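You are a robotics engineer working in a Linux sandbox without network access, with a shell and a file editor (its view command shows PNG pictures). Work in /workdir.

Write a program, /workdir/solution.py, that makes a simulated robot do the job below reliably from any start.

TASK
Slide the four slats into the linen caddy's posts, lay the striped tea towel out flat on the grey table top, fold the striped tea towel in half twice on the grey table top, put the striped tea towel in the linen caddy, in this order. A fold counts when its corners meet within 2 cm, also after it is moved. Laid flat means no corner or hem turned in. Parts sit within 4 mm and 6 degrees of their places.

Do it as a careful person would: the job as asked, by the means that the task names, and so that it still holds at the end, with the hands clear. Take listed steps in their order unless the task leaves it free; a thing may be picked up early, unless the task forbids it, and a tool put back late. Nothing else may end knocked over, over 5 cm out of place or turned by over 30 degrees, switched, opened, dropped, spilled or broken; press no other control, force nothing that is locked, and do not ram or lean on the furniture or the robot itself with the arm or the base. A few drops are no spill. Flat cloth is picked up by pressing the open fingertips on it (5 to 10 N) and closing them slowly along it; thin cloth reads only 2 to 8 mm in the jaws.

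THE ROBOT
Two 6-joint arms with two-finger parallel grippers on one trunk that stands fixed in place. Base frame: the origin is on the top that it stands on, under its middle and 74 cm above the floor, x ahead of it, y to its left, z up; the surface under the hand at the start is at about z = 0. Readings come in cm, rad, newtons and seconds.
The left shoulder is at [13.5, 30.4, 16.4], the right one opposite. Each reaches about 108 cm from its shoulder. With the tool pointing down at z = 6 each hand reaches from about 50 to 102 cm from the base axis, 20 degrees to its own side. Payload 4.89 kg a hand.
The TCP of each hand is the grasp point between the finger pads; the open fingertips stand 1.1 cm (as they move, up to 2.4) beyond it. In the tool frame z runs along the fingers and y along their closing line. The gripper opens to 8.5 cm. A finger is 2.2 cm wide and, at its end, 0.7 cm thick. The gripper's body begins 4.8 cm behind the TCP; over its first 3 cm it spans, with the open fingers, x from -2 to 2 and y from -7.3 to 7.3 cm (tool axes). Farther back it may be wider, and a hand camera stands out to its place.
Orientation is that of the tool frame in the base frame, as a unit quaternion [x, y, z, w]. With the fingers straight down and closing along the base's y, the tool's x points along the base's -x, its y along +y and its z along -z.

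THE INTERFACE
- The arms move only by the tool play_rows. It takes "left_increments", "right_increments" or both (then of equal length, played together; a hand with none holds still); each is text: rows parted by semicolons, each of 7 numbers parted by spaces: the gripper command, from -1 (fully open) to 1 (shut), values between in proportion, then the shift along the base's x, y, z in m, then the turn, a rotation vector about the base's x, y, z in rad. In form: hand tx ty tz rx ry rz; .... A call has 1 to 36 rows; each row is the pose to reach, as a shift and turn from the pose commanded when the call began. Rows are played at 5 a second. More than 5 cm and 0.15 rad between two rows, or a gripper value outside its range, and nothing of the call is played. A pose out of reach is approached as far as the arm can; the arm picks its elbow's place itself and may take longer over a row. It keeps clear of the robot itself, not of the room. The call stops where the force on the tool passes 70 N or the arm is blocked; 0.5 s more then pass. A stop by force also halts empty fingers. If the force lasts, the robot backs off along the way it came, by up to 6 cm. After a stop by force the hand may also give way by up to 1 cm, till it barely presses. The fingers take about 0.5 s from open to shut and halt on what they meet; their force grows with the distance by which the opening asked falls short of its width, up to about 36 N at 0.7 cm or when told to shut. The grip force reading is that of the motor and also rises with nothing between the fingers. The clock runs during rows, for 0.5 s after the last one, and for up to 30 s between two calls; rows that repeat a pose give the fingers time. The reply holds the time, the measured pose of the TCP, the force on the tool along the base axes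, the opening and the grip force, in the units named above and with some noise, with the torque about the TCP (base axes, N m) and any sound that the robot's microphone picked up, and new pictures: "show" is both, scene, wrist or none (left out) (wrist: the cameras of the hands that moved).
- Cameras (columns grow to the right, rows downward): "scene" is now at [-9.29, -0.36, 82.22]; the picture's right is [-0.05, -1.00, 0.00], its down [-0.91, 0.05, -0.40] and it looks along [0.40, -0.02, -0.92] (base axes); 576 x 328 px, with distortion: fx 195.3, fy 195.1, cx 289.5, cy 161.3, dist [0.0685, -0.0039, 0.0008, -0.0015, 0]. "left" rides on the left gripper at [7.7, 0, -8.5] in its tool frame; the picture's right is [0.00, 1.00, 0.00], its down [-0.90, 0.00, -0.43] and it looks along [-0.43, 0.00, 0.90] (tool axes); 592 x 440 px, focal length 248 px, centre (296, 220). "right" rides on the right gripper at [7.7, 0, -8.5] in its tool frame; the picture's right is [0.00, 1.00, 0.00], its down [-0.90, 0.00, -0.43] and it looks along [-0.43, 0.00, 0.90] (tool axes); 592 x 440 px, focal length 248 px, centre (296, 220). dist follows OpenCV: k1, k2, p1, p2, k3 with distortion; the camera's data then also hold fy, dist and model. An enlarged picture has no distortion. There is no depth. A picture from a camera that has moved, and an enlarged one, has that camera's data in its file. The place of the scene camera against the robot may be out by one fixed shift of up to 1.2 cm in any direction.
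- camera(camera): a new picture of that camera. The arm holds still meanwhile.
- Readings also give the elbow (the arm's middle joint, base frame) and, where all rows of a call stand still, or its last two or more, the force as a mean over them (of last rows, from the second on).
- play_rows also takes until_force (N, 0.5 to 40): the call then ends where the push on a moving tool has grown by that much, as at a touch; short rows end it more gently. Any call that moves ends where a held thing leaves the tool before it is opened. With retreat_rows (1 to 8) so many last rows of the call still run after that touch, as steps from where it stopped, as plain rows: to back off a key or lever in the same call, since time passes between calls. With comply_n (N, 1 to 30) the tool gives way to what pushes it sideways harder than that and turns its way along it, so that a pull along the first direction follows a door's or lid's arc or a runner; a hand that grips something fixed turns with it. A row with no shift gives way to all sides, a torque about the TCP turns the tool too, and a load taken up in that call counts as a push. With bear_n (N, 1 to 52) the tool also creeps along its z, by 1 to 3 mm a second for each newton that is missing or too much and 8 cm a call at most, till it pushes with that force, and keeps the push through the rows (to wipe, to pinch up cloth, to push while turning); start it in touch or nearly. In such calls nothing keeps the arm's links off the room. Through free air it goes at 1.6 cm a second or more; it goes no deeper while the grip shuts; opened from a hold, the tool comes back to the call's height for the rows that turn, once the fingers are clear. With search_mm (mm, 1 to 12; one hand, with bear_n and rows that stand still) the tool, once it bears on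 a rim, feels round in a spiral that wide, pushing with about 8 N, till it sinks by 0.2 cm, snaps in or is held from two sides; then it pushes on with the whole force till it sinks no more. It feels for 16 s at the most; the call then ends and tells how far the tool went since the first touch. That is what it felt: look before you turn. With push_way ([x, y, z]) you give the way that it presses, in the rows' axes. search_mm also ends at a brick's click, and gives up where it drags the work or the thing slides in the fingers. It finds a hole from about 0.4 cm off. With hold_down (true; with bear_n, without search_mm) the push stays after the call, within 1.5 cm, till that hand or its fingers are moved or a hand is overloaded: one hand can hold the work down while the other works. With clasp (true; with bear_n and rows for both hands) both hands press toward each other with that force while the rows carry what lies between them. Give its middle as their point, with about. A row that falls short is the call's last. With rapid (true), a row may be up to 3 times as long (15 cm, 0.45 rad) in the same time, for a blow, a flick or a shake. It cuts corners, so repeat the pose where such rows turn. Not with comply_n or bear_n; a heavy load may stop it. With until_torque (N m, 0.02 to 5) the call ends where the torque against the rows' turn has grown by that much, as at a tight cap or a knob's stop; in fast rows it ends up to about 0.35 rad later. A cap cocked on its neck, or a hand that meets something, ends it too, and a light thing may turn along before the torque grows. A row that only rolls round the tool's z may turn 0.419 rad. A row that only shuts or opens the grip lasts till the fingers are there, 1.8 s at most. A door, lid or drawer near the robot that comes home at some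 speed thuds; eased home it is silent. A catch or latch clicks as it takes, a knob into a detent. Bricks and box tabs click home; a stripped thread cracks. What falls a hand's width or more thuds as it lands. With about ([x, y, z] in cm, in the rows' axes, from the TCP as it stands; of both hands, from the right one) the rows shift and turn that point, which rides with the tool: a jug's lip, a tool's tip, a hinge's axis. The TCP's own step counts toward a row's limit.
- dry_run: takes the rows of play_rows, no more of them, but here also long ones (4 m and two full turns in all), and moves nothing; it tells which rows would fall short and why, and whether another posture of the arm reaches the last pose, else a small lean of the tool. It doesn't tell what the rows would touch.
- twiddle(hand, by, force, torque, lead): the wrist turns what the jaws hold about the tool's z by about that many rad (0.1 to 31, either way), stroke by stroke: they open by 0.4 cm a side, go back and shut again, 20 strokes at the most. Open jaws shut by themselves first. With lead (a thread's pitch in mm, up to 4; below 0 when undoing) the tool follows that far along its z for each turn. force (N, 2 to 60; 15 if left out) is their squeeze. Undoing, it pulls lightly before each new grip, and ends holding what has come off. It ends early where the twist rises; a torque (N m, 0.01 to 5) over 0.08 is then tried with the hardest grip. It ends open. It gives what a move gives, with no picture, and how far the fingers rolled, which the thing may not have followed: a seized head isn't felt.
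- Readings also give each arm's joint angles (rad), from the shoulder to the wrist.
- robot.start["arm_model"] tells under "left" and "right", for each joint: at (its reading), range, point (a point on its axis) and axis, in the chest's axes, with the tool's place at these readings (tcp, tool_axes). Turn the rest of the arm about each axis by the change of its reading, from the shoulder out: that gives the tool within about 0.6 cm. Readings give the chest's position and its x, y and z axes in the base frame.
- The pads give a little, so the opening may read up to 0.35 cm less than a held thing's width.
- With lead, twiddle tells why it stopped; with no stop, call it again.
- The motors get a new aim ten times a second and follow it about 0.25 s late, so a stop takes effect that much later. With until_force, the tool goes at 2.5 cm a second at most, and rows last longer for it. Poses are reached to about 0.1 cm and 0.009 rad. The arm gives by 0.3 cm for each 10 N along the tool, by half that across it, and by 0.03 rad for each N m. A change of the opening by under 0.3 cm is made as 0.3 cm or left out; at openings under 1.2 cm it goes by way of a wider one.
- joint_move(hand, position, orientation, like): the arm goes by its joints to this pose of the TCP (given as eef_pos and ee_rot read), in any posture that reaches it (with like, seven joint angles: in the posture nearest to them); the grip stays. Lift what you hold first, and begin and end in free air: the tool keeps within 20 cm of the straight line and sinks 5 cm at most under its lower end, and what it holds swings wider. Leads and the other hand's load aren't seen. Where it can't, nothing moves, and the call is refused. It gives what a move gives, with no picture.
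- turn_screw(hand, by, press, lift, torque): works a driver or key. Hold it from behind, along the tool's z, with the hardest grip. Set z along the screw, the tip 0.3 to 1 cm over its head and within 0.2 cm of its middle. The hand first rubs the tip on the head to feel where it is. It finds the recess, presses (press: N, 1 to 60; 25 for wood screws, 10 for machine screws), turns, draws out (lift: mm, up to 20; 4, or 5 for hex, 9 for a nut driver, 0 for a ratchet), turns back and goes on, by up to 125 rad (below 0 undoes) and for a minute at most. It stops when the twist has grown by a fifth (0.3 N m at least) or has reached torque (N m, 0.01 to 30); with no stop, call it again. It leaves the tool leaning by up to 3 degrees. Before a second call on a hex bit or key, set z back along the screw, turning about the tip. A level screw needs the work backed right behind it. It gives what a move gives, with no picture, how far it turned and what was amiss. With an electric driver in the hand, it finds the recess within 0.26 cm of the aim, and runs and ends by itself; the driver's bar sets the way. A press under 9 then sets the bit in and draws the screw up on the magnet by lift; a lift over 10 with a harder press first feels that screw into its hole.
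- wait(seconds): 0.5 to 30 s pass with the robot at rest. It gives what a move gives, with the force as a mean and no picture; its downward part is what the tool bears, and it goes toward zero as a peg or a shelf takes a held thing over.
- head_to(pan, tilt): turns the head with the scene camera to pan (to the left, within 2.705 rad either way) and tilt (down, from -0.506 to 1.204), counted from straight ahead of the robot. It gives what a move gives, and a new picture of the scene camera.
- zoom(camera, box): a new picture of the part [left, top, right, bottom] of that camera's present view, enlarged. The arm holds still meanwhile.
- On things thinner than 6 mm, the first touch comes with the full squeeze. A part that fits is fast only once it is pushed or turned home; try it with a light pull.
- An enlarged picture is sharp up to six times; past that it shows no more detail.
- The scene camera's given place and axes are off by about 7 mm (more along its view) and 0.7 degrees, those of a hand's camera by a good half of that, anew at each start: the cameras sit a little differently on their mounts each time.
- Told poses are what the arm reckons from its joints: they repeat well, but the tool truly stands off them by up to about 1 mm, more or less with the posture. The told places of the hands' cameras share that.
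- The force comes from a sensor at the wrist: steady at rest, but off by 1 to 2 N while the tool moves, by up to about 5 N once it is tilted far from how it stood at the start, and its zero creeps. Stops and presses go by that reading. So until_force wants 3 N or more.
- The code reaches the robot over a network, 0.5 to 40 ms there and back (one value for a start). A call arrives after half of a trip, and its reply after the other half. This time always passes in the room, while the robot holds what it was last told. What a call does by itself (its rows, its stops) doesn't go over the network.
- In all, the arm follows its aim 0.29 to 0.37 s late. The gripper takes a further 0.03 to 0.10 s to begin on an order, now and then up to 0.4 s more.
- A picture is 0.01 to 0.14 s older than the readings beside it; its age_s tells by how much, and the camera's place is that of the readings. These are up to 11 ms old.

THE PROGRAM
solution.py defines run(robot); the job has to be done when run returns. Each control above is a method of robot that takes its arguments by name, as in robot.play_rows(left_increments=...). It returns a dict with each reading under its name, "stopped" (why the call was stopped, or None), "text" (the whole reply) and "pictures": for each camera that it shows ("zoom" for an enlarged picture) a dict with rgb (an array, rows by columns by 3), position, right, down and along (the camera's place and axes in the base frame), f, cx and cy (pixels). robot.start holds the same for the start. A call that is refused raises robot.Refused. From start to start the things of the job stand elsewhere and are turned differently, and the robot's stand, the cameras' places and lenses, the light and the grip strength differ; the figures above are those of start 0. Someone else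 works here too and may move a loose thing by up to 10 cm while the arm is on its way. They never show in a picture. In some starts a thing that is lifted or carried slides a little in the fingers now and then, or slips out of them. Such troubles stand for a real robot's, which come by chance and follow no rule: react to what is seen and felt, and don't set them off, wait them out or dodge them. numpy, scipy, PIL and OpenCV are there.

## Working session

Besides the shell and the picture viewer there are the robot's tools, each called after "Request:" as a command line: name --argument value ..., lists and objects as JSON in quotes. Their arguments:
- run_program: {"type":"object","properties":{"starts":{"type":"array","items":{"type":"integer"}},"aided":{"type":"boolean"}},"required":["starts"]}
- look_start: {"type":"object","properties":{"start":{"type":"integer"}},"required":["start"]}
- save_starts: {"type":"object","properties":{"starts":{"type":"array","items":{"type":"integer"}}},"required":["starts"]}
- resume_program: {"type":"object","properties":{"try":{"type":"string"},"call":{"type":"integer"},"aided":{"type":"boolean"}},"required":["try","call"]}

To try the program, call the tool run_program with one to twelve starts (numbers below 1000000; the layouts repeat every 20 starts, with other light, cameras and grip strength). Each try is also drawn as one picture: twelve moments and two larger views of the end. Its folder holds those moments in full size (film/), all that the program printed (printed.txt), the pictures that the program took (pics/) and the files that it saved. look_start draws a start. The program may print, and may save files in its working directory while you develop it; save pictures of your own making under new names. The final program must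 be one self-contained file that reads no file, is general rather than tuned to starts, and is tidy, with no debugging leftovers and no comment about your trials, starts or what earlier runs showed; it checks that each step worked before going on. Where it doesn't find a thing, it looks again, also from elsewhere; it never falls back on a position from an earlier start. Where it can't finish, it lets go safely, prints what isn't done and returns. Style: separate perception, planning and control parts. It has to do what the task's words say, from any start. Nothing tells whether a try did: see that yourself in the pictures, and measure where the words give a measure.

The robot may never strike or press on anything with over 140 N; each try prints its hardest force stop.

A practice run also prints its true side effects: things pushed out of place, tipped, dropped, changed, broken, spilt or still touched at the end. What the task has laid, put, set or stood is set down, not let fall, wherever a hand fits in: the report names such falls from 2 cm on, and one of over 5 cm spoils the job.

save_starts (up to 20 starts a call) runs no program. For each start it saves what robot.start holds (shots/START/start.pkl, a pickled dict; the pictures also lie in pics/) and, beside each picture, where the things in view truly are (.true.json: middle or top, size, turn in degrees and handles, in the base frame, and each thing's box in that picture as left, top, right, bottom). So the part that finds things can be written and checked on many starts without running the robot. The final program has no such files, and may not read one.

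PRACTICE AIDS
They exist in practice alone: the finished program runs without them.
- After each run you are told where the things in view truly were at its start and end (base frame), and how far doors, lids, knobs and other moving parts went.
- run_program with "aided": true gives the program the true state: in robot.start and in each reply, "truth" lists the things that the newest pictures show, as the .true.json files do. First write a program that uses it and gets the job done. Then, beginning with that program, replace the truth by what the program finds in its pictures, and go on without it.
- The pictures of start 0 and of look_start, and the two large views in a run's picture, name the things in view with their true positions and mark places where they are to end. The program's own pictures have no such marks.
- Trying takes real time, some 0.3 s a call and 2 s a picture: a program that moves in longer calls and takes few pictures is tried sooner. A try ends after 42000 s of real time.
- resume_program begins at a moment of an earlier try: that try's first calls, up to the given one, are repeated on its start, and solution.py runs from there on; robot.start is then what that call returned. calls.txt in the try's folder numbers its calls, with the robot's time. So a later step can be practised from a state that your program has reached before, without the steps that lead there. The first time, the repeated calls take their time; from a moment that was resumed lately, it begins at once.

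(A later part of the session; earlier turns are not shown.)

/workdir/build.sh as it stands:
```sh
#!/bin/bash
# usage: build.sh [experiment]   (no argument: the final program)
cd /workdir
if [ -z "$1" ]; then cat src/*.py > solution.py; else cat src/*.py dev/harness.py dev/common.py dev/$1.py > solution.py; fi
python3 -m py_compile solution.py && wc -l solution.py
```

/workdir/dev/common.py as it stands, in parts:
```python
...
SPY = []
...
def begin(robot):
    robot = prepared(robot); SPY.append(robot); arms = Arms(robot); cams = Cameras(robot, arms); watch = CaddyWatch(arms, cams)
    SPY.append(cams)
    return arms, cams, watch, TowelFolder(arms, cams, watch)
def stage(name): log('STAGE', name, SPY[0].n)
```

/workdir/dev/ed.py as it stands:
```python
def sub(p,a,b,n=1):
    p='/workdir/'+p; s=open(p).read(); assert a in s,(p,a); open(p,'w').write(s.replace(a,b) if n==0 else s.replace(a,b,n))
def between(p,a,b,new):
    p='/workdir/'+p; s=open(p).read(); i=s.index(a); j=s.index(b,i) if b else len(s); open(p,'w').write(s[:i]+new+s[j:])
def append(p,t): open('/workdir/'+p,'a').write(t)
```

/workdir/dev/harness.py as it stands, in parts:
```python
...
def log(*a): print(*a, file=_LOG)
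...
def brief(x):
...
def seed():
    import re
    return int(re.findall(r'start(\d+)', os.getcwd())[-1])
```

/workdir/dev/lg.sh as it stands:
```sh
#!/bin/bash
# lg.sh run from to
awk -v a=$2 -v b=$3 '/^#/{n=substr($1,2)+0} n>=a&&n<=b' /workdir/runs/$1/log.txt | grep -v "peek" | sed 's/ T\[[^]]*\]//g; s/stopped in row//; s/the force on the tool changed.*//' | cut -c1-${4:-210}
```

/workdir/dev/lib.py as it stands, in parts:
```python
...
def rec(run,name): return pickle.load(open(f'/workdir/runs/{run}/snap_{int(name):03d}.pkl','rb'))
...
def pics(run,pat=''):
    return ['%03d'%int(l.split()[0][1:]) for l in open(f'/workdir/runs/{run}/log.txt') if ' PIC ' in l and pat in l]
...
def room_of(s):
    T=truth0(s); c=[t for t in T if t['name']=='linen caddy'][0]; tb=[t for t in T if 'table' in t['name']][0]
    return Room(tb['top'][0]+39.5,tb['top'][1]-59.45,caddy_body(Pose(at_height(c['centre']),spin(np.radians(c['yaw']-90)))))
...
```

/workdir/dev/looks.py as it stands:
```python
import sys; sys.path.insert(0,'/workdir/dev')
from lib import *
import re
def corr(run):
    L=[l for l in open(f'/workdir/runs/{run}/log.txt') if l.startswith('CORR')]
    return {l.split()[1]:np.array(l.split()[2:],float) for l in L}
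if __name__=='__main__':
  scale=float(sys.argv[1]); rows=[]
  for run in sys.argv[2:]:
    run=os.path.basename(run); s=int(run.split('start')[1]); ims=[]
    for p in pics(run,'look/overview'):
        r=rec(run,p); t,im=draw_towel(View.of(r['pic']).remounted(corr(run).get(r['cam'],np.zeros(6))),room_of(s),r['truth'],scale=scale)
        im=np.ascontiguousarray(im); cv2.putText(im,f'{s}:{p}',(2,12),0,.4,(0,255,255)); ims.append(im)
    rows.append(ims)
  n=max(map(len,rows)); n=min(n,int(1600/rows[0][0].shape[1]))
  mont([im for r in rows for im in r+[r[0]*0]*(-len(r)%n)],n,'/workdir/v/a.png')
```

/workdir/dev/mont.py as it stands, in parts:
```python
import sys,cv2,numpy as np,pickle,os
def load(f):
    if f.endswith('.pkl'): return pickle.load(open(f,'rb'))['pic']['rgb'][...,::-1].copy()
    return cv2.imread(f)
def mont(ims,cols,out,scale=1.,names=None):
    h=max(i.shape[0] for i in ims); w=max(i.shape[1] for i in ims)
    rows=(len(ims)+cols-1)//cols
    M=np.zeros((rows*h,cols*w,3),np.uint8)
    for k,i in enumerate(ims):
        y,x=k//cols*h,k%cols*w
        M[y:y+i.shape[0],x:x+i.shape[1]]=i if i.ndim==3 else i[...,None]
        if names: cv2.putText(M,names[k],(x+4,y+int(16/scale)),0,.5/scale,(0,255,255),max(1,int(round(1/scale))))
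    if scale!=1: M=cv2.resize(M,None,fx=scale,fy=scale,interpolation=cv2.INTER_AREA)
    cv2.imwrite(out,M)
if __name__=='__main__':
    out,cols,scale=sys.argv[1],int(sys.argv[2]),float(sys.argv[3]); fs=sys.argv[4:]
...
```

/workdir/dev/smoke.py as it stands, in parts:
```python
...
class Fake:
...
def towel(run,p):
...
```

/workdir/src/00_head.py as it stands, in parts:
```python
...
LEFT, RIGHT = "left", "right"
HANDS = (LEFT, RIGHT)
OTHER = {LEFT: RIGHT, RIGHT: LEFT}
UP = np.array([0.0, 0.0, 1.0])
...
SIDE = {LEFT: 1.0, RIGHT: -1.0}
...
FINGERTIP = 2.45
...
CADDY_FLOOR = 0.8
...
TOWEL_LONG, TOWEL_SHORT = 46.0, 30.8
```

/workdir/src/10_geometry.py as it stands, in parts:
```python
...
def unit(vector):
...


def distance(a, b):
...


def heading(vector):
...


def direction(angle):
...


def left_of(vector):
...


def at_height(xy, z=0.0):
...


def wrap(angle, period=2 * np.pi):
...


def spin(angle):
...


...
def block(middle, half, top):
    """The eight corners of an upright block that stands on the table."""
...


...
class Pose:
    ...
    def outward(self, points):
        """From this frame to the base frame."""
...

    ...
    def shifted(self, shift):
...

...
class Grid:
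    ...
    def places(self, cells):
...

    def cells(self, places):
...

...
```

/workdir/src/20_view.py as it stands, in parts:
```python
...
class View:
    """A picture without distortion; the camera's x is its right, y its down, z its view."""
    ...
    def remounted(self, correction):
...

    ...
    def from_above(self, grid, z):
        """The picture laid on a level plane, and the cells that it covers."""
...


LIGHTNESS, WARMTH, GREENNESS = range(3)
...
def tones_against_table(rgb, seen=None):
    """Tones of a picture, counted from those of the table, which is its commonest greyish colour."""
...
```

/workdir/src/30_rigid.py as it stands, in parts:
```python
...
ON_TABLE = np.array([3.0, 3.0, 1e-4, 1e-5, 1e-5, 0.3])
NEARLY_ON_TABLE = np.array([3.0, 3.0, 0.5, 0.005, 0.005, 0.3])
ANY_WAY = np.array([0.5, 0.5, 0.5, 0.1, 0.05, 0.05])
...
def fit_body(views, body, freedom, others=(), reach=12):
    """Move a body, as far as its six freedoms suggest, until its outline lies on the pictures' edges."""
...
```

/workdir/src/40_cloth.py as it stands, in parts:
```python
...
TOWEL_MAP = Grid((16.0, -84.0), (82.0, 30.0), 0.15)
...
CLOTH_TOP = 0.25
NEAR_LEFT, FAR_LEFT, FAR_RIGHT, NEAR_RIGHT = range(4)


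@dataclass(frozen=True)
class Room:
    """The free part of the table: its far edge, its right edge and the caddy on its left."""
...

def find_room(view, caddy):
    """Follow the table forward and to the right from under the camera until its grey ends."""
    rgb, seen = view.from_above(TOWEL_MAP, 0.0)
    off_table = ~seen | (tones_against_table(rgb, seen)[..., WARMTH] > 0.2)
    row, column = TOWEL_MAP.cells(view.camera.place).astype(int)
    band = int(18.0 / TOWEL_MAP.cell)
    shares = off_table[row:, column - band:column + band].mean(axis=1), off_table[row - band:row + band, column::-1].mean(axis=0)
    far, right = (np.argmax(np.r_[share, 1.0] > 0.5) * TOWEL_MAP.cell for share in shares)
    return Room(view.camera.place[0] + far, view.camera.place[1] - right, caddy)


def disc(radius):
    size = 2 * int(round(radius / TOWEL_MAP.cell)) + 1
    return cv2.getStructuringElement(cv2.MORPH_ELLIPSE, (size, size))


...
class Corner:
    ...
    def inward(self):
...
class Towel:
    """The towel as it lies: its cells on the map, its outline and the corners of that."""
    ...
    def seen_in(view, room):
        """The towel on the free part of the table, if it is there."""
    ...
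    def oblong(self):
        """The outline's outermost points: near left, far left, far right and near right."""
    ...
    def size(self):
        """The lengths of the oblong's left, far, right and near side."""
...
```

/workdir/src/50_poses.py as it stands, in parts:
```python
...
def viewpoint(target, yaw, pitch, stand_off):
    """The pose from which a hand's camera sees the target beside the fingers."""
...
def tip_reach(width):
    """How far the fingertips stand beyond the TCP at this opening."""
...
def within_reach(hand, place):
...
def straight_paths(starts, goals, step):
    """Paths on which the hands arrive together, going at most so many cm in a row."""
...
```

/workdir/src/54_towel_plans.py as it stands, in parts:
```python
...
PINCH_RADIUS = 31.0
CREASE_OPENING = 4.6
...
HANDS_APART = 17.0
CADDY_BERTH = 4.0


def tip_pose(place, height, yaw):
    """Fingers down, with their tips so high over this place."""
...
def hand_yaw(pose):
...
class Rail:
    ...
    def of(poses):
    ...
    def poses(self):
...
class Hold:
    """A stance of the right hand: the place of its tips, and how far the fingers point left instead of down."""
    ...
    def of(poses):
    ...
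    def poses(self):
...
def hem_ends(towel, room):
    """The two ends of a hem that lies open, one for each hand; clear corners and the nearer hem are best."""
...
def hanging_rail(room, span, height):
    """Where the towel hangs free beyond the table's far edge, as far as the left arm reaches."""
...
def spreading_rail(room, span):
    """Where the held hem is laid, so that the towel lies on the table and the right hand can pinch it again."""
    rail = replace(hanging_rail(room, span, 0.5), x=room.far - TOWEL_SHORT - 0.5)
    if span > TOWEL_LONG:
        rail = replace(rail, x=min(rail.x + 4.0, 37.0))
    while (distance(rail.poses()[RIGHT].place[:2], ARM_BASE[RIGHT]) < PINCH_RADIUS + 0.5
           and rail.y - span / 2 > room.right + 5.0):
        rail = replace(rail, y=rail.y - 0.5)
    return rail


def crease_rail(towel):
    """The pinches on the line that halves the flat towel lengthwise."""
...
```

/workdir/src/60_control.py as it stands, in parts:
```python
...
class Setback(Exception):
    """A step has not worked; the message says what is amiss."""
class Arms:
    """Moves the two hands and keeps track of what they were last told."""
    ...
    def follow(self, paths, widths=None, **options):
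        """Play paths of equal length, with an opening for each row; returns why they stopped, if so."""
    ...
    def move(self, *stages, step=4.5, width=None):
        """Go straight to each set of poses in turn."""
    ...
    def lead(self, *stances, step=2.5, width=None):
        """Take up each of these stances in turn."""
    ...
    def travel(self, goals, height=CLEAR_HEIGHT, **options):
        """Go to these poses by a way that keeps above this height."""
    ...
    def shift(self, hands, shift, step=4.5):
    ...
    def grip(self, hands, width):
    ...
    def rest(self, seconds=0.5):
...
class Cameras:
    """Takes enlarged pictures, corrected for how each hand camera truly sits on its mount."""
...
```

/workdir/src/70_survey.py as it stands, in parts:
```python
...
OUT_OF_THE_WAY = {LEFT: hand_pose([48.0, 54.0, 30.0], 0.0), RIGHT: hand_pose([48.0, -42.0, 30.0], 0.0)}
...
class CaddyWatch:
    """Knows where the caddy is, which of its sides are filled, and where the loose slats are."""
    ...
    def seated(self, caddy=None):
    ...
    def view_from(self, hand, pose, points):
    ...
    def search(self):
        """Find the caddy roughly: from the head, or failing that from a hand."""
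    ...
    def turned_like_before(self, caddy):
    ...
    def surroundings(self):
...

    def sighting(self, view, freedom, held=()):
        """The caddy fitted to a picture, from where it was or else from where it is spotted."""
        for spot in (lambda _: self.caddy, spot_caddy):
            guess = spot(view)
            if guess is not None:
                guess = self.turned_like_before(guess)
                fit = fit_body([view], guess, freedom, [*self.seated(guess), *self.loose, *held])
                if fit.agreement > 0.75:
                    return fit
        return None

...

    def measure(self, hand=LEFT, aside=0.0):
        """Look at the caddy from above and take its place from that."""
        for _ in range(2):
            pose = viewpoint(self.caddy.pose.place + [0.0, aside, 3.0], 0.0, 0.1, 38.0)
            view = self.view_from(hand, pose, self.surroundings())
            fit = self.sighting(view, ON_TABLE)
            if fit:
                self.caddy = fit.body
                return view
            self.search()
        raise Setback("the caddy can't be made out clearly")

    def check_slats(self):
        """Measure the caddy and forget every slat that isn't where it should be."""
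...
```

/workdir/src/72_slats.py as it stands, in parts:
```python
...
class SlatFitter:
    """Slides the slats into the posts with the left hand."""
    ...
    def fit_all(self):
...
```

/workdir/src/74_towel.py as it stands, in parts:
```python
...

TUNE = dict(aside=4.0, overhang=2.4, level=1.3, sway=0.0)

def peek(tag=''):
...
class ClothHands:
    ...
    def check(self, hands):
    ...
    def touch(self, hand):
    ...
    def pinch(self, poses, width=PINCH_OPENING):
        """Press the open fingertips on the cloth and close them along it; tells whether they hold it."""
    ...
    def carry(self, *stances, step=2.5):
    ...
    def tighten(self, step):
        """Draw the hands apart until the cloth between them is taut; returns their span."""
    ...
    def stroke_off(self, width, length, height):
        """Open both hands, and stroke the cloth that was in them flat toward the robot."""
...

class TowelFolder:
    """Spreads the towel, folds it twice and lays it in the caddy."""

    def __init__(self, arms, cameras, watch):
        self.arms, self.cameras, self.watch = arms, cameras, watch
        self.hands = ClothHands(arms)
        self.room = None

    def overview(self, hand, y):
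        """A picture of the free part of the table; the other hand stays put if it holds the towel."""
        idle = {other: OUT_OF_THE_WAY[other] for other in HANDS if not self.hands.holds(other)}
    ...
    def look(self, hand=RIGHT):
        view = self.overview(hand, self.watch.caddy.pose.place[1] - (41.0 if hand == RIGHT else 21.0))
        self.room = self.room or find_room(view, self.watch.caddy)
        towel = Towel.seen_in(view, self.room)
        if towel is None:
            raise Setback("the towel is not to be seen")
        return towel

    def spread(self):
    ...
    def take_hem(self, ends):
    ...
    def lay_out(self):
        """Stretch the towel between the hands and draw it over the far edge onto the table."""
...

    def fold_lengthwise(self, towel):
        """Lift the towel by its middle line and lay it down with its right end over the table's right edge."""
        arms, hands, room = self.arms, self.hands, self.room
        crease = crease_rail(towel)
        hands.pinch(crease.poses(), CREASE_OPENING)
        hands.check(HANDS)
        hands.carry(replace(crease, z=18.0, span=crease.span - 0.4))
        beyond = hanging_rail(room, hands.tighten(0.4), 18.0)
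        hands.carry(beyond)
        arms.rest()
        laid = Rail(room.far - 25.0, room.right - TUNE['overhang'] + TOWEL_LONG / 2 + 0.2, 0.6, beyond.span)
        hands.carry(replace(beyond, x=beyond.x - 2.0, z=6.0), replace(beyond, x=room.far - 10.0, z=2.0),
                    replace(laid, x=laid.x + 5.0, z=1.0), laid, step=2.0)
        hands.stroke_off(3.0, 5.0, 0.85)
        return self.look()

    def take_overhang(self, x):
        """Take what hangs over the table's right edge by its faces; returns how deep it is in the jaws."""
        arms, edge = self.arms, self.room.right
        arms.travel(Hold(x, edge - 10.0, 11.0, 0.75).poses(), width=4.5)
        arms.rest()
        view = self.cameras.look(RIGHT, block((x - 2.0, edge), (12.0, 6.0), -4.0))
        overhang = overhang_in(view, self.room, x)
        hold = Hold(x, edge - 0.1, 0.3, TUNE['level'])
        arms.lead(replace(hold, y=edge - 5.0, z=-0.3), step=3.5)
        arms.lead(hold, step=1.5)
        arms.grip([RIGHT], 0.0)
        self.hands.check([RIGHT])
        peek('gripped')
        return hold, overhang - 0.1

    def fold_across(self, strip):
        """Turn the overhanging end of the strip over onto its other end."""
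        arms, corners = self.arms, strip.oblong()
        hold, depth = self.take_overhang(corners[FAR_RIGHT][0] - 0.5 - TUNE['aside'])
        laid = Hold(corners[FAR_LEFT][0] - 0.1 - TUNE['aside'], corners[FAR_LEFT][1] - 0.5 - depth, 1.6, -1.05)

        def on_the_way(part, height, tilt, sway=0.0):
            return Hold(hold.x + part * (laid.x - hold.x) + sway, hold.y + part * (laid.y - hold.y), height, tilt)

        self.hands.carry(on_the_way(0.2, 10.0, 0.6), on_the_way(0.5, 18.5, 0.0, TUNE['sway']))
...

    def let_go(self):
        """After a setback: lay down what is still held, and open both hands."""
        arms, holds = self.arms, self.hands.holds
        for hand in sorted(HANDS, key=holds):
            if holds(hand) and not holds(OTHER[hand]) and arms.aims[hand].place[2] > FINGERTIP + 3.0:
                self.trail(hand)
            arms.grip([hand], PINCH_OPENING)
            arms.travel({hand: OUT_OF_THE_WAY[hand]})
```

```bash
cd /workdir && cat > dev/t19.py <<'E'
import sys; sys.path.insert(0,'/workdir/dev')
from lib import *
from looks import corr
import matplotlib
E
cat > dev/t19.py <<'E'
import sys; sys.path.insert(0,'/workdir/dev')
from lib import *
from looks import corr
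for run in sorted(glob.glob('/workdir/runs/05[67]*')):
    run=os.path.basename(run); s=int(run.split('start')[1]); P=pics(run,'look/overview')
    if not P: continue
    r=rec(run,P[0]); view=View.of(r['pic']).remounted(corr(run)[r['cam']]); room=room_of(s)
    rgb,seen=view.from_above(TOWEL_MAP,0.0); tone=tones_against_table(rgb,seen)
    row,col=TOWEL_MAP.cells(view.camera.place).astype(int); band=120
    p=np.median(tone[row-band:row+band],axis=0); c=int(TOWEL_MAP.cells([0,room.right-0.5])[1])
    q=np.median(tone[:,col-band:col+band],axis=1); d=int(TOWEL_MAP.cells([room.far+0.5,0])[0])
    print(s,'W',p[c+np.array([14,5,-5,-14,-30]),1].round(2),'L',p[c+np.array([5,-5]),0].round(2),'far W',q[d+np.array([-5,5,14]),1].round(2),'L',q[d+np.array([-5,5]),0].round(2), brief(find_room(view,room.caddy))[:22] if 0 else '')
E
python3 dev/t19.py
```

```text
43 W [-0.01 -0.    0.3   0.3   0.32] L [0.05 0.35] far W [-0.    0.43  0.43] L [-0.08 -0.04] 
44 W [0.   0.   0.26 0.28 0.27] L [-0.   0.3] far W [0.01 0.35 0.36] L [-0.07  0.23] 
45 W [-0.   -0.    0.34  0.34  0.37] L [0.03 0.28] far W [0.01 0.49 0.47] L [-0.05 -0.15] 
46 W [-0.01 -0.    0.3   0.3   0.32] L [0.02 0.25] far W [0.   0.4  0.41] L [-0.1   0.09] 
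47 W [-0.   -0.    0.34  0.35  0.38] L [0.04 0.25] far W [0.01 0.42 0.42] L [-0.19 -0.24] 
48 W [-0.    0.    0.22  0.21  0.23] L [0.01 0.3 ] far W [-0.    0.32  0.32] L [-0.12  0.19] 
49 W [-0.01  0.    0.27  0.27  0.3 ] L [0.06 0.36] far W [0.01 0.42 0.42] L [-0.29  0.03] 
54 W [-0.01 -0.    0.25  0.24  0.26] L [-0.    0.25] far W [0.   0.29 0.29] L [-0.1   0.22] 
61 W [-0.01  0.    0.27  0.25  0.3 ] L [0.03 0.32] far W [0.02 0.42 0.4 ] L [-0.13  0.1 ] 
62 W [0.   0.   0.29 0.28 0.32] L [0.02 0.27] far W [-0.    0.44  0.43] L [-0.1   0.07] 
63 W [0.   0.02 0.26 0.26 0.28] L [-0.01  0.27] far W [0.01 0.43 0.43] L [-0.13  0.08] 
65 W [-0.01 -0.    0.36  0.38  0.38] L [0.01 0.25] far W [0.   0.45 0.46] L [-0.08  0.08] 
66 W [-0.   -0.    0.3   0.31  0.34] L [0.01 0.25] far W [0.01 0.41 0.39] L [-0.13  0.1 ] 
67 W [-0.01 -0.    0.18  0.18  0.2 ] L [-0.    0.25] far W [0.03 0.29 0.28] L [-0.49  0.14] 
68 W [0.   0.   0.35 0.35 0.38] L [-0.03  0.29] far W [0.   0.49 0.48] L [-0.11  0.02] 
69 W [-0.01 -0.01  0.25  0.25  0.27] L [0.03 0.29] far W [0.01 0.37 0.37] L [-0.37  0.14] 
70 W [0.01 0.01 0.36 0.36 0.39] L [0.01 0.27] far W [0.   0.48 0.47] L [-0.09  0.1 ] 
71 W [-0.01  0.01  0.33  0.34  0.37] L [0.   0.27] far W [-0.    0.46  0.46] L [-0.11  0.09] 
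```

```bash
cd /workdir && cat > dev/t20.py <<'E'
import glob,re,ast,numpy as np,sys
for run in sorted(glob.glob('/workdir/runs/'+(sys.argv[1] if len(sys.argv)>1 else '0')+'*')):
    try: L=open(run+'/log.txt').read().split('\n')
    except: continue
    out=[];c=None;pend=None
    for l in L:
        m=re.search(r'^#(\d+) PIC .*?(\(\[\[.*\))$',l)
        if m:
            c,o,z=ast.literal_eval(m.group(2)); c=np.array(c)
            if pend and o>0.9:
                flip,i,z0=pend; rest=[k for k in range(4) if k not in i]
                out.append('%s held %s->%s rest %s->%s'%('FLIP' if flip else 'same',z0[i],c[i,2],z0[rest],c[rest,2]))
            pend=None
        if 'hem_ends {' in l and c is not None:
            C=[np.array(ast.literal_eval('['+x+']')) for x in re.findall(r'Corner\((\[[^]]*\], \[[^]]*\], \[[^]]*\])',l)]
            if len(C)<2: continue
            d=C[0][0]-C[1][0]; n=np.array([d[1],-d[0]]); flip=(C[0][2]+C[1][2])@n<0
            pend=(flip,[int(np.argmin(np.linalg.norm(c[:,:2]-k[0],axis=1))) for k in C],c[:,2].copy())
    for o in out: print(run[14:],o)
E
python3 dev/t20.py | sort -k2,2 -s | tail -60
```

```text
015_start2 FLIP held [0.2 0.1]->[0.2 0.1] rest [0.1 0.1]->[0.1 0.1]
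056_start43 FLIP held [2.5 0.1]->[0.1 1.5] rest [0.1 0.1]->[0.5 0.1]
056_start44 FLIP held [0.9 0.1]->[0.6 1.5] rest [0.1 0.1]->[1.2 0.1]
056_start44 FLIP held [0.1 1.2]->[0.7 0.1] rest [1.5 0.6]->[0.1 0.2]
056_start45 FLIP held [1.2 0.1]->[1.9 1.6] rest [0.1 0.1]->[1.9 0.1]
056_start46 FLIP held [0.3 1.9]->[0.1 0.1] rest [2.1 1.8]->[0.2 0.1]
056_start47 FLIP held [0.1 1.2]->[1.5 0.1] rest [2.  0.2]->[0.1 0.2]
056_start47 FLIP held [0.2 0.1]->[1.5 1.5] rest [0.1 1.5]->[0.2 0.1]
056_start47 FLIP held [0.1 0.2]->[1.3 0.1] rest [1.5 1.5]->[0.1 0.3]
056_start47 FLIP held [0.3 0.1]->[1.5 1.5] rest [0.1 1.3]->[0.1 0.1]
056_start47 FLIP held [0.1 0.1]->[1.4 1.7] rest [1.5 1.5]->[0.1 0.2]
056_start47 FLIP held [0.2 0.1]->[1.5 1.5] rest [1.7 1.4]->[0.1 0.1]
056_start47 FLIP held [0.1 0.1]->[1.4 1.6] rest [1.5 1.5]->[0.1 0.1]
056_start49 FLIP held [0.1 1.4]->[1.3 1.2] rest [1.7 0.1]->[1.7 0.1]
056_start49 FLIP held [0.1 1.7]->[1.5 0.1] rest [1.2 1.3]->[0.1 0.1]
057_start61 FLIP held [0.1 0.1]->[1.2 1. ] rest [0.1 0.6]->[1.3 0.3]
057_start62 FLIP held [0.1 0.1]->[1.5 1.4] rest [0.9 1.4]->[2.  0.1]
057_start63 FLIP held [0.4 0.1]->[0.4 1.4] rest [0.1 0.2]->[1.1 0.2]
057_start65 FLIP held [0.1 0.1]->[0.1 1.2] rest [0.3 0.1]->[1.2 0.1]
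057_start66 FLIP held [1.3 0.1]->[1.7 1.2] rest [0.1 0.2]->[1.3 0.2]
057_start67 FLIP held [1.2 0.1]->[1.8 1.3] rest [0.1 0.1]->[1.8 0.1]
057_start68 FLIP held [0.8 0.1]->[0.1 2.5] rest [2.3 0.1]->[0.1 0.1]
057_start69 FLIP held [0.4 0.1]->[1.3 1.2] rest [0.1 0.1]->[1.3 0.1]
057_start70 FLIP held [0.1 0.1]->[2.7 1.2] rest [0.1 0.1]->[1.1 0.1]
057_start70 FLIP held [0.1 0.1]->[1.4 1.4] rest [0.1 0.1]->[0.1 2.2]
057_start71 FLIP held [0.1 1.2]->[0.1 0.1] rest [0.8 0.7]->[0.1 0.1]
015_start0 same held [0.1 1.5]->[0.5 1.6] rest [2.1 0.9]->[2.1 1. ]
056_start45 same held [1.9 1.6]->[1.8 1.2] rest [1.9 0.1]->[0.9 0.1]
```

```bash
cd /workdir && rm -rf old/src_v3 && cp -r src old/src_v3 && cd dev && cat > e8.py <<'E'
from ed import *
between('src/40_cloth.py','def find_room','def disc','''def find_room(view, caddy):
    """The table's grey ends ahead of the camera and to its right; the floor beyond is warmer."""
    rgb, seen = view.from_above(TOWEL_MAP, 0.0)
    tone = tones_against_table(rgb, seen)
    grey = seen & (tone[..., WARMTH] < 0.11) & (tone[..., LIGHTNESS] > -1.0)
    row, column = TOWEL_MAP.cells(view.camera.place).astype(int)
    band = int(18.0 / TOWEL_MAP.cell)
    rows = np.flatnonzero(ndimage.median_filter(grey[:, column - band:column + band].mean(axis=1), 15) > 0.5)
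    columns = np.flatnonzero(ndimage.median_filter(grey[row - band:row + band].mean(axis=0), 15) > 0.5)
    return Room(*TOWEL_MAP.places([rows[-1] + 0.5, columns[0] - 0.5]), caddy) if len(rows) and len(columns) else None


''')
sub('src/30_rigid.py','NEARLY_ON_TABLE = np.array([3.0, 3.0, 0.5,','NEARLY_ON_TABLE = np.array([3.0, 3.0, 1.0,')
between('src/70_survey.py','    def sighting','    def measure','''    def sighting(self, view, freedom, least=0.75):
        """The caddy fitted to a picture, from where it was or else from where it is spotted."""
        for spot in (lambda _: self.caddy, spot_caddy):
            guess = spot(view)
            if guess is not None:
                guess = self.turned_like_before(guess)
                fit = fit_body([view], guess, freedom, [*self.seated(guess), *self.loose])
                if fit.agreement > least:
                    return fit
        return None

    def viewpoints(self, hand):
        """Poses round the caddy from which this hand sees it; those farther aside come first."""
        for aside, yaw, side in itertools.product((15.0, 6.0), (0.0, -np.pi / 2, -np.pi / 4), (1, -1)):
            yaw *= SIDE[hand]
            pose = viewpoint(self.caddy.pose.place + at_height(side * aside * left_of(direction(yaw)), 3.0), yaw, 0.1, 36.0)
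            if within_reach(hand, pose.place) and distance(pose.place, OUT_OF_THE_WAY[OTHER[hand]].place) > 20.0:
                yield pose

    def calibrate(self, hand):
        """Look at the caddy from several sides to learn how this hand's camera is mounted."""
        correction = self.cameras.corrections[hand] = np.zeros(6)
        views = [self.view_from(hand, pose, self.surroundings()) for pose in itertools.islice(self.viewpoints(hand), 4)]
        for least in (0.5, 0.75):
            fits = [self.sighting(view.remounted(correction), NEARLY_ON_TABLE, least) for view in views]
            sightings = [replace(fit.matches[0], view=view) for view, fit in zip(views, fits) if fit]
            correction, caddy, error = calibrate(sightings, self.caddy)
        if len(sightings) < 3 or error > 0.6:
            raise Setback(f"the {hand} camera's views of the caddy don't agree")
        self.cameras.corrections[hand], self.caddy = correction, caddy

''')
sub('src/54_towel_plans.py','< PINCH_RADIUS + 0.5','< PINCH_RADIUS + 2.0')
sub('src/54_towel_plans.py','CADDY_BERTH = 4.0\n','CADDY_BERTH = 4.0\nSLIDING_OPENING = 7.5\nEDGE_TILT = 1.3\n')
append('src/54_towel_plans.py','''

def edge_slide(towel, corner, inside, goal):
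    """The poses between which two fingertips, so far inside one end, slide the towel until that end points
    to the right and has this corner at the goal."""
    corners = towel.oblong()
    ends = [corners[[NEAR_RIGHT, FAR_RIGHT]].mean(axis=0), corners[[NEAR_LEFT, FAR_LEFT]].mean(axis=0)]
    along = unit(ends[1] - ends[0])
    side = 1.0 if corner == FAR_RIGHT else -1.0
    start = tip_pose(ends[int(side < 0)] + side * inside * along, 0.0, heading(along))
    turned = tip_pose(start.place, 0.0, side * np.pi / 2)
    return start, turned.shifted(at_height(goal) - turned.outward(start.inward(at_height(corners[corner]))))


def scoop_hold(x, edge, width):
    """The stance at this opening in which the lower fingertip is beside the table's right edge."""
    ahead = (FINGERTIP - tip_reach(width)) * np.sin(EDGE_TILT) + width / 2 * np.cos(EDGE_TILT)
    return Hold(x, edge - 0.2 + ahead, 0.3 - 0.14 * width, EDGE_TILT)


def caddy_hold(caddy, along, across, height, tilt=0.0):
    """A stance over the caddy in which the fingers lean toward its far wall."""
    yaw = wrap(caddy.pose.yaw, np.pi)
    return Hold(*caddy.pose.place + spin(yaw).apply([along, across, height]), tilt, yaw - np.pi / 2)
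''')
sub('src/74_towel.py',"TUNE = dict(aside=4.0, overhang=2.4, level=1.3, sway=0.0)","TUNE = dict(aside=5.5, sway=0.0, stow_aside=6.0)")
sub('src/74_towel.py','''

class TowelFolder''','''
    def slide(self, start, goal):
        """Draw the cloth over the table under the right hand's open fingertips."""
        arms = self.arms
        arms.travel({RIGHT: start.shifted(1.5 * UP)}, width=SLIDING_OPENING)
        self.touch(RIGHT)
        goal = goal.shifted((arms.aims[RIGHT].place[2] - goal.place[2]) * UP)
        stopped = arms.follow(straight_paths(arms.aims, {RIGHT: goal}, 2.0), bear_n=4.0)
        arms.aims[RIGHT] = arms.pose(RIGHT)
        if stopped:
            raise Setback(stopped)

    def scoop(self, x, edge):
        """Take what stands out over the table's right edge by its faces, lifting it from below."""
        arms, widths = self.arms, np.r_[np.arange(7.0, 1.0, -0.8), 0.0]
        holds = [scoop_hold(x, edge, width) for width in widths]
        arms.travel(Hold(x, edge - 8.0, 11.0, 0.75).poses(), width=widths[0])
        arms.lead(replace(holds[0], y=edge - 4.0), holds[0], step=3.5)
        peek('scoop')
        arms.follow({RIGHT: [hold.poses()[RIGHT] for hold in holds]}, {RIGHT: widths})
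        arms.rest()
        self.check([RIGHT])
        peek('gripped')
        return holds[-1]

    def smooth(self, corner, inward, yaw, height):
        """Stroke the right hand's closed fingertips out toward a corner, and press it down."""
        start, end = (tip_pose(corner + inside * inward, height, yaw) for inside in (5.0, 1.0))
        self.arms.travel({RIGHT: start}, width=0.5)
        self.arms.move({RIGHT: end}, step=1.5)
        self.touch(RIGHT)


class TowelFolder''')
sub('src/74_towel.py','''        towel = Towel.seen_in(view, self.room)
''','''        towel = self.room and Towel.seen_in(view, self.room)
''')
between('src/74_towel.py','    def fold_lengthwise','    def let_go','''    def fold_lengthwise(self, towel):
        """Lift the towel by its middle line and draw it over the far edge onto the table."""
        arms, hands, room = self.arms, self.hands, self.room
        crease = crease_rail(towel)
        hands.pinch(crease.poses(), CREASE_OPENING)
        hands.check(HANDS)
        hands.carry(replace(crease, z=18.0, span=crease.span - 0.4))
        beyond = hanging_rail(room, hands.tighten(0.4), 18.0)
        hands.carry(beyond)
        arms.rest()
        hands.carry(replace(beyond, x=beyond.x - 2.0, z=6.0), replace(beyond, x=room.far - 10.0, z=2.0),
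                    replace(beyond, x=room.far - 25.0, z=0.6), step=2.0)
        hands.stroke_off(3.0, 5.0, 0.85)
        return self.look()

    def fold_across(self, strip):
        """Slide the strip's right end over the table's edge, take it there and turn it over onto the left end."""
        arms, hands, edge = self.arms, self.hands, self.room.right
        overhang = 1.5 + np.clip(strip.size()[FAR] - TOWEL_LONG, 0.4, 1.4)
        hands.slide(*edge_slide(strip, FAR_RIGHT, 5.0, (self.room.far - 11.0, edge - overhang)))
        corners = self.look().oblong()
        hold = hands.scoop(corners[FAR_RIGHT][0] - TUNE['aside'], edge)
        depth = hold.y - (edge - overhang)
        laid = Hold(corners[FAR_LEFT][0] - TUNE['aside'], corners[FAR_LEFT][1] - depth, 1.6, -1.05)

        def on_the_way(part, height, tilt, sway=0.0):
            return Hold(hold.x + part * (laid.x - hold.x) + sway, hold.y + part * (laid.y - hold.y), height, tilt)

        hands.carry(on_the_way(0.2, 10.0, 0.6), on_the_way(0.5, 18.5, 0.0, TUNE['sway']),
                    on_the_way(0.8, 13.0, -0.5, TUNE['sway']), on_the_way(0.96, 5.0, -1.0, TUNE['sway'] / 2), laid, step=2.2)
        peek('laid')
        arms.grip([RIGHT], 1.6)
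        arms.lead(replace(laid, y=laid.y + depth + 2.0), step=1.0)
        arms.lead(replace(laid, y=laid.y + depth + 3.0, z=10.0, tilt=-0.5), step=4.0)
        peek('free')
        hands.smooth(corners[FAR_LEFT], unit([-1.0, -1.0]), -np.pi / 4, 1.2)
        return self.look()

    def stow(self, pack):
        """Turn the folded towel round, take its open end and draw it over the caddy's far wall onto the floor."""
        arms, hands, edge = self.arms, self.hands, self.room.right
        corner = (self.room.far - 26.0, edge - 2.6)
        hands.slide(*edge_slide(pack, FAR_LEFT, 7.0, corner))
        hold = hands.scoop(corner[0] + TUNE['stow_aside'], edge)
        hands.carry(Hold(hold.x, edge + 5.0, 10.0, 0.6), Hold(hold.x, edge + 14.0, 29.0))
        peek('hanging')
        caddy, across = self.watch.caddy, TOWEL_SHORT / 4 - TUNE['stow_aside']
        hands.carry(caddy_hold(caddy, 17.0, -across / 2, 29.0), step=3.0)
        hands.carry(caddy_hold(caddy, 16.0, -across / 2, 16.0), caddy_hold(caddy, 3.0, across / 2, 8.0, 0.5), step=2.0)
        peek('wall')
        hands.carry(caddy_hold(caddy, -4.0, across, 4.5, 0.5), caddy_hold(caddy, -8.2, across, 3.2, 0.4), step=1.8)
        peek('in')
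        arms.grip([RIGHT], 1.8)
        arms.lead(caddy_hold(caddy, -10.0, across, 6.0, 0.4), caddy_hold(caddy, -10.0, across, 11.0), step=1.5)
        peek('free')
        spot = caddy_hold(caddy, -10.0, TOWEL_SHORT / 4, 0.0)
        hands.smooth(np.array([spot.x, spot.y]), direction(spot.yaw + np.pi / 4), spot.yaw, CADDY_FLOOR + 1.2)

''')
sub('src/40_cloth.py','NEAR_RIGHT = range(4)\n','NEAR_RIGHT = range(4)\nLEFT_SIDE, FAR, RIGHT_SIDE, NEAR = range(4)\n')
E
python3 e8.py && cd .. && cat dev/smoke.py && python3 - <<'E'
import sys; sys.path.insert(0,'/workdir/dev')
from lib import *
from looks import corr
for run in sorted(glob.glob('/workdir/runs/05[67]*')):
    run=os.path.basename(run); s=int(run.split('start')[1]); P=pics(run,'right go/spread/look/overview')
    if not P: continue
    out=[]
    for p in P[:3]:
        r=rec(run,p); view=View.of(r['pic']).remounted(corr(run)[r['cam']]); room=room_of(s); q=find_room(view,room.caddy); out+=[q.far-room.far,q.right-room.right]
    print(s,np.round(out,2))
E
```

```text
from looks import *
import lib
class Fake:
    class Refused(Exception): pass
    def __init__(s):
        s.start=pickle.load(open('/workdir/shots/2/start.pkl','rb')); s.r={k:v for k,v in s.start.items() if k!='pictures'}; s.r['text']=''; s.r['stopped']=None; s.t=0
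    def play_rows(s,**kw):
        for h in HANDS:
            if h+'_increments' in kw:
                R=np.array([r.split() for r in kw[h+'_increments'].split(';')],float); assert len(R)<=36 and np.abs(R[:,0]).max()<=1
                D=np.diff(np.r_[np.zeros((1,7)),R],axis=0); rot=Rotation.from_rotvec(np.r_[np.zeros((1,3)),R[:,4:]])
                assert np.linalg.norm(D[:,1:4],axis=1).max()<=.05 and (rot[1:]*rot[:-1].inv()).magnitude().max()<=.15,'step'
                s.r[h+'_eef_pos']=list(np.array(s.r[h+'_eef_pos'])+100*R[-1,1:4]); s.r[h+'_ee_rot']=list((rot[-1]*Rotation.from_quat(s.r[h+'_ee_rot'])).as_quat()); s.r[h+'_opening']=max((1-R[-1,0])*4.25,.3)
                if reach_to_spare(h,np.array(s.r[h+'_eef_pos']))<0: print('far',h,s.r[h+'_eef_pos'])
        s.t+=len(R)*.2+.7; return dict(s.r)
    def wait(s,seconds): s.t+=seconds+.5; return dict(s.r)
def towel(run,p):
    r=rec(run,p); return Towel.seen_in(View.of(r['pic']).remounted(corr(run)[r['cam']]),room_of(int(run.split('start')[1])))
if __name__=='__main__':
  for run,ps in (('056_start43',(218,239,258)),('056_start44',(235,254,273))):
    rb=Fake(); arms=Arms(rb); cams=Cameras(rb,arms); cams.look=lambda *a:None; w=CaddyWatch(arms,cams); f=TowelFolder(arms,cams,w); f.room=room_of(int(run[-2:])); w.caddy=f.room.caddy
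    f.hands.touch=lambda h: arms.shift([h],-1.5*UP); f.hands.tighten=lambda s:42.5; f.look=lambda *a:None; lib.overhang_in=lambda *a:2.4
    T=[towel(run,p) for p in ps]
    f.take_hem(hem_ends(T[0],f.room)); f.lay_out(); print(rb.t); f.fold_lengthwise(T[0]); print(rb.t); f.fold_across(T[1]); print(rb.t); f.stow(T[2]); print(rb.t, arms.aims[RIGHT].place)
    f.trail(LEFT); f.trail(RIGHT); f.let_go()
43 [ 0.28 -0.27  0.28 -0.27  0.28 -0.27]
44 [ 0.07 -0.22  0.07 -0.38  0.07 -0.22]
45 [ 0.12 -0.27  0.12 -0.27  0.12 -0.27]
46 [ 0.28 -0.27  0.28 -0.27  0.12 -0.27]
47 [ 0.17 -0.27  0.17 -0.27  0.17 -0.27]
48 [ 0.28 -0.27  0.28 -0.27  0.28 -0.27]
49 [ 0.17 -0.27  0.17 -0.27  0.17 -0.27]
54 [ 0.22 -0.42  0.22 -0.42  0.22 -0.42]
61 [-0.03 -0.27 -0.03 -0.27 -0.03 -0.27]
62 [ 0.12 -0.42  0.12 -0.27  0.12 -0.42]
63 [-0.03 -0.12 -0.03 -0.12  0.12 -0.12]
65 [ 0.12 -0.27  0.12 -0.12  0.12 -0.27]
66 [ 0.12 -0.42 -0.03 -0.42 -0.03 -0.42]
67 [ 0.02 -0.27  0.17 -0.42  0.17 -0.42]
68 [ 0.12 -0.27  0.12 -0.27  0.12 -0.27]
69 [ 0.17 -0.42  0.17 -0.42  0.17 -0.42]
70 [ 0.12 -0.27  0.12 -0.27  0.12 -0.27]
71 [ 0.28 -0.12  0.28 -0.12  0.28 -0.12]
```

```bash
cd /workdir && bash dev/lg.sh 057_start71 350 352 200; cat > dev/y2.py <<'E'
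T0 = time.time()
def closeups(f, place):
    f.watch.view_from(RIGHT, viewpoint(at_height(place - [3, 3]), 0.0, 0.15, 28.0), block(place - [3, 3], (7, 8), 0))
def peek(tag=''):
    s = SPY[0]; p = np.array(s.last['right_eef_pos']); tip = Pose(p, Rotation.from_quat(s.last['right_ee_rot'])).outward(FINGERTIP * UP); log('TEST', tag, tip, s.last['right_opening'])
    if tag in ('hanging', 'wall', 'in'): SPY[1].look('scene', np.r_[block(p, (15, 18), 0), [p + [0, 0, 5]]])
    else: SPY[1].look(RIGHT, SPY[1].arms.pose(RIGHT).outward(block((-1, 0), (8, 7), 0.1) + [0, 0, 3]))
def go(robot):
    global PINCH_ASIDE
    arms, cams, watch, f = begin(robot)
    PINCH_ASIDE = [1.3, 2.8, 4.2][seed() % 3]; TUNE['aside'] = [5.3, 6.8][seed() // 3 % 2]; TUNE['sway'] = [0.0, -2.5][seed() // 6 % 2]; TUNE['stow_aside'] = [5.0, 6.5][seed() % 2]; log('TEST', PINCH_ASIDE, TUNE)
    arms.grip(HANDS, 2.2)
    watch.search(); watch.calibrate(LEFT); watch.calibrate(RIGHT)
    for h in HANDS: log('CORR', h, *cams.corrections[h])
    SlatFitter(arms, cams, watch).fit_all(); log('CADDY', *watch.caddy.pose.place, watch.caddy.pose.yaw); stage('slats')
    lay = f.lay_out
    def timed():
        if time.time() - T0 > 22 * 60: raise SystemError('too slow')
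        lay()
    f.lay_out = timed
    t = f.spread(); stage('flat')
    t = f.fold_lengthwise(t); stage('fold1')
    t = f.fold_across(t); stage('fold2'); closeups(f, t.oblong()[FAR_LEFT])
    f.stow(t); watch.view_from(RIGHT, viewpoint(watch.caddy.pose.place - [6, 0, 0], 0.0, 0.1, 38.0), watch.surroundings()); stage('stowed')
    watch.check_slats(); print('filled', watch.filled)
E
cd dev && python3 - <<'E'
from ed import *
between('dev/smoke.py',"  for run,ps in",None,'''  for run,ps in (('057_start62',(283,302,326)),('056_start44',(235,254,273))):
    rb=Fake(); arms=Arms(rb); cams=Cameras(rb,arms); cams.look=lambda *a:None; w=CaddyWatch(arms,cams); f=TowelFolder(arms,cams,w); f.room=room_of(int(run[-2:])); w.caddy=f.room.caddy
    T=[towel(run,p) for p in ps]
    f.hands.touch=lambda h: arms.shift([h],-1.5*UP); f.hands.tighten=lambda s:42.5; f.look=lambda *a:T[1]
    f.take_hem(hem_ends(T[0],f.room)); f.lay_out(); print(rb.t); f.fold_lengthwise(T[0]); print(rb.t); f.fold_across(T[1]); print(rb.t); f.stow(T[2]); print(rb.t, arms.aims[RIGHT].place)
    for t,c,i in ((T[1],FAR_RIGHT,5),(T[2],FAR_LEFT,7)): print(t.oblong().round(1).tolist(),[(p.place,hand_yaw(p)) for p in edge_slide(t,c,i,(50,-73))])
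    print([[p.place.round() for p in w.viewpoints(h)][:4] for h in HANDS])
''')
E
python3 smoke.py; cat > t18.py <<'E'
from smoke import *
for s in (60,61):
    run='057_start%d'%s
    for hand in HANDS:
        rb=Fake(); arms=Arms(rb); cams=Cameras(rb,arms); w=CaddyWatch(arms,cams); w.caddy=room_of(s).caddy
        V=[View.of(rec(run,p)['pic']) for p in pics(run,hand+' go/calibrate')]; it=itertools.cycle(V); w.view_from=lambda *a: next(it)
        t=time.time(); w.calibrate(hand); print(s,hand,cams.corrections[hand],w.caddy.pose.place,time.time()-t)
print(calibrate([],w.caddy)[::2])
E
python3 t18.py
```

```text
#350 t=594.4 go/fold_across/take_overhang/lead/complete | r [51.04, -78.1, 0.36] y0.1 F[2.5, 3.1, 0.1] op4.48 
#351 t=596.5 go/fold_across/take_overhang/lead/complete | r [51.03, -73.23, 0.95] y0.1 F[2.5, 2.9, -0.1] op4.48 
#352 t=597.7 go/fold_across/take_overhang/grip | r [51.02, -73.17, 1.05] y-0.0 F[3.3, 3.5, 3.7] op0.29 
TEST gripped [ 51.02 -70.81   0.4 ] 0.29
32.199999999999996
58.4
98.4
157.6 [37.507 14.593  2.95 ]
[[40.4, -27.1], [55.7, -27.9], [56.1, -69.9], [39.9, -70.0]] [(array([ 48.032, -64.933,   2.45 ]), 1.5709627347718849), (array([ 41.916, -68.017,   2.45 ]), 1.5707963267948966)]
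[[39.9, -23.3], [55.6, -23.4], [58.0, -45.8], [41.3, -46.9]] [(array([ 48.346, -30.361,   2.45 ]), 1.6519106028194086), (array([ 57.817, -66.678,   2.45 ]), -1.5707963267948966)]
[[array([52., 23., 30.]), array([52., -7., 30.]), array([62.,  3., 30.]), array([32.,  3., 30.])], [array([52., 23., 30.]), array([52., -7., 30.]), array([32., 13., 30.]), array([62., 13., 30.])]]
33.2
59.400000000000006
99.40000000000002
far right [np.float64(71.121), np.float64(16.840999999999994), np.float64(31.451000000000004)]
158.40000000000003 [44.454 23.297  2.95 ]
[[45.5, -17.0], [60.8, -17.6], [61.4, -59.9], [45.2, -59.9]] [(array([ 53.282, -54.923,   2.45 ]), 1.5741268797611214), (array([ 41.899, -67.95 ,   2.45 ]), 1.5707963267948966)]
[[44.9, -41.2], [61.2, -41.4], [61.0, -59.9], [44.6, -59.9]] [(array([ 52.969, -48.317,   2.45 ]), 1.5571804142003511), (array([ 58.134, -65.989,   2.45 ]), -1.5707963267948966)]
[[array([59., 32., 30.]), array([59.,  2., 30.]), array([69., 12., 30.]), array([39., 12., 30.])], [array([59.,  2., 30.]), array([39., 22., 30.]), array([59., 11., 30.]), array([48., 22., 30.])]]
60 left [ 0.076 -0.001 -1.083  0.006 -0.003 -0.006] [49.081 16.667  0.   ] 1.1550629138946533
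60 right [-0.342 -0.005  1.664  0.008  0.006  0.003] [49.11  16.639  0.   ] 1.3655915260314941
61 left [-0.377  0.016  0.298  0.004 -0.002 -0.004] [46.269  8.225  0.   ] 1.1696703433990479
61 right [-0.001 -0.253  0.609  0.001 -0.002 -0.002] [46.255  8.187  0.   ] 1.0967915058135986
(array([0., 0., 0., 0., 0., 0.]), 0.0)
```

```bash
cd /workdir/dev && python3 - <<'E'
from ed import *
sub('src/54_towel_plans.py','edge - 0.2 + ahead','edge - 0.35 + ahead')
sub('src/74_towel.py','caddy_hold(caddy, 17.0, -across / 2, 29.0)','caddy_hold(caddy, 16.0, -across / 2, 29.0, 0.3)')
sub('src/74_towel.py','caddy_hold(caddy, 16.0, -across / 2, 16.0)','caddy_hold(caddy, 15.0, -across / 2, 16.0, 0.3)')
sub('src/74_towel.py','overhang = 1.5 +','overhang = 1.7 +')
sub('src/74_towel.py','edge - 2.6)','edge - 2.8)')
E
python3 smoke.py | grep far; cd .. && ./build.sh y2
```

```text
far right [np.float64(69.4), np.float64(16.75099999999999), np.float64(31.342000000000002)]
1906 solution.py
```

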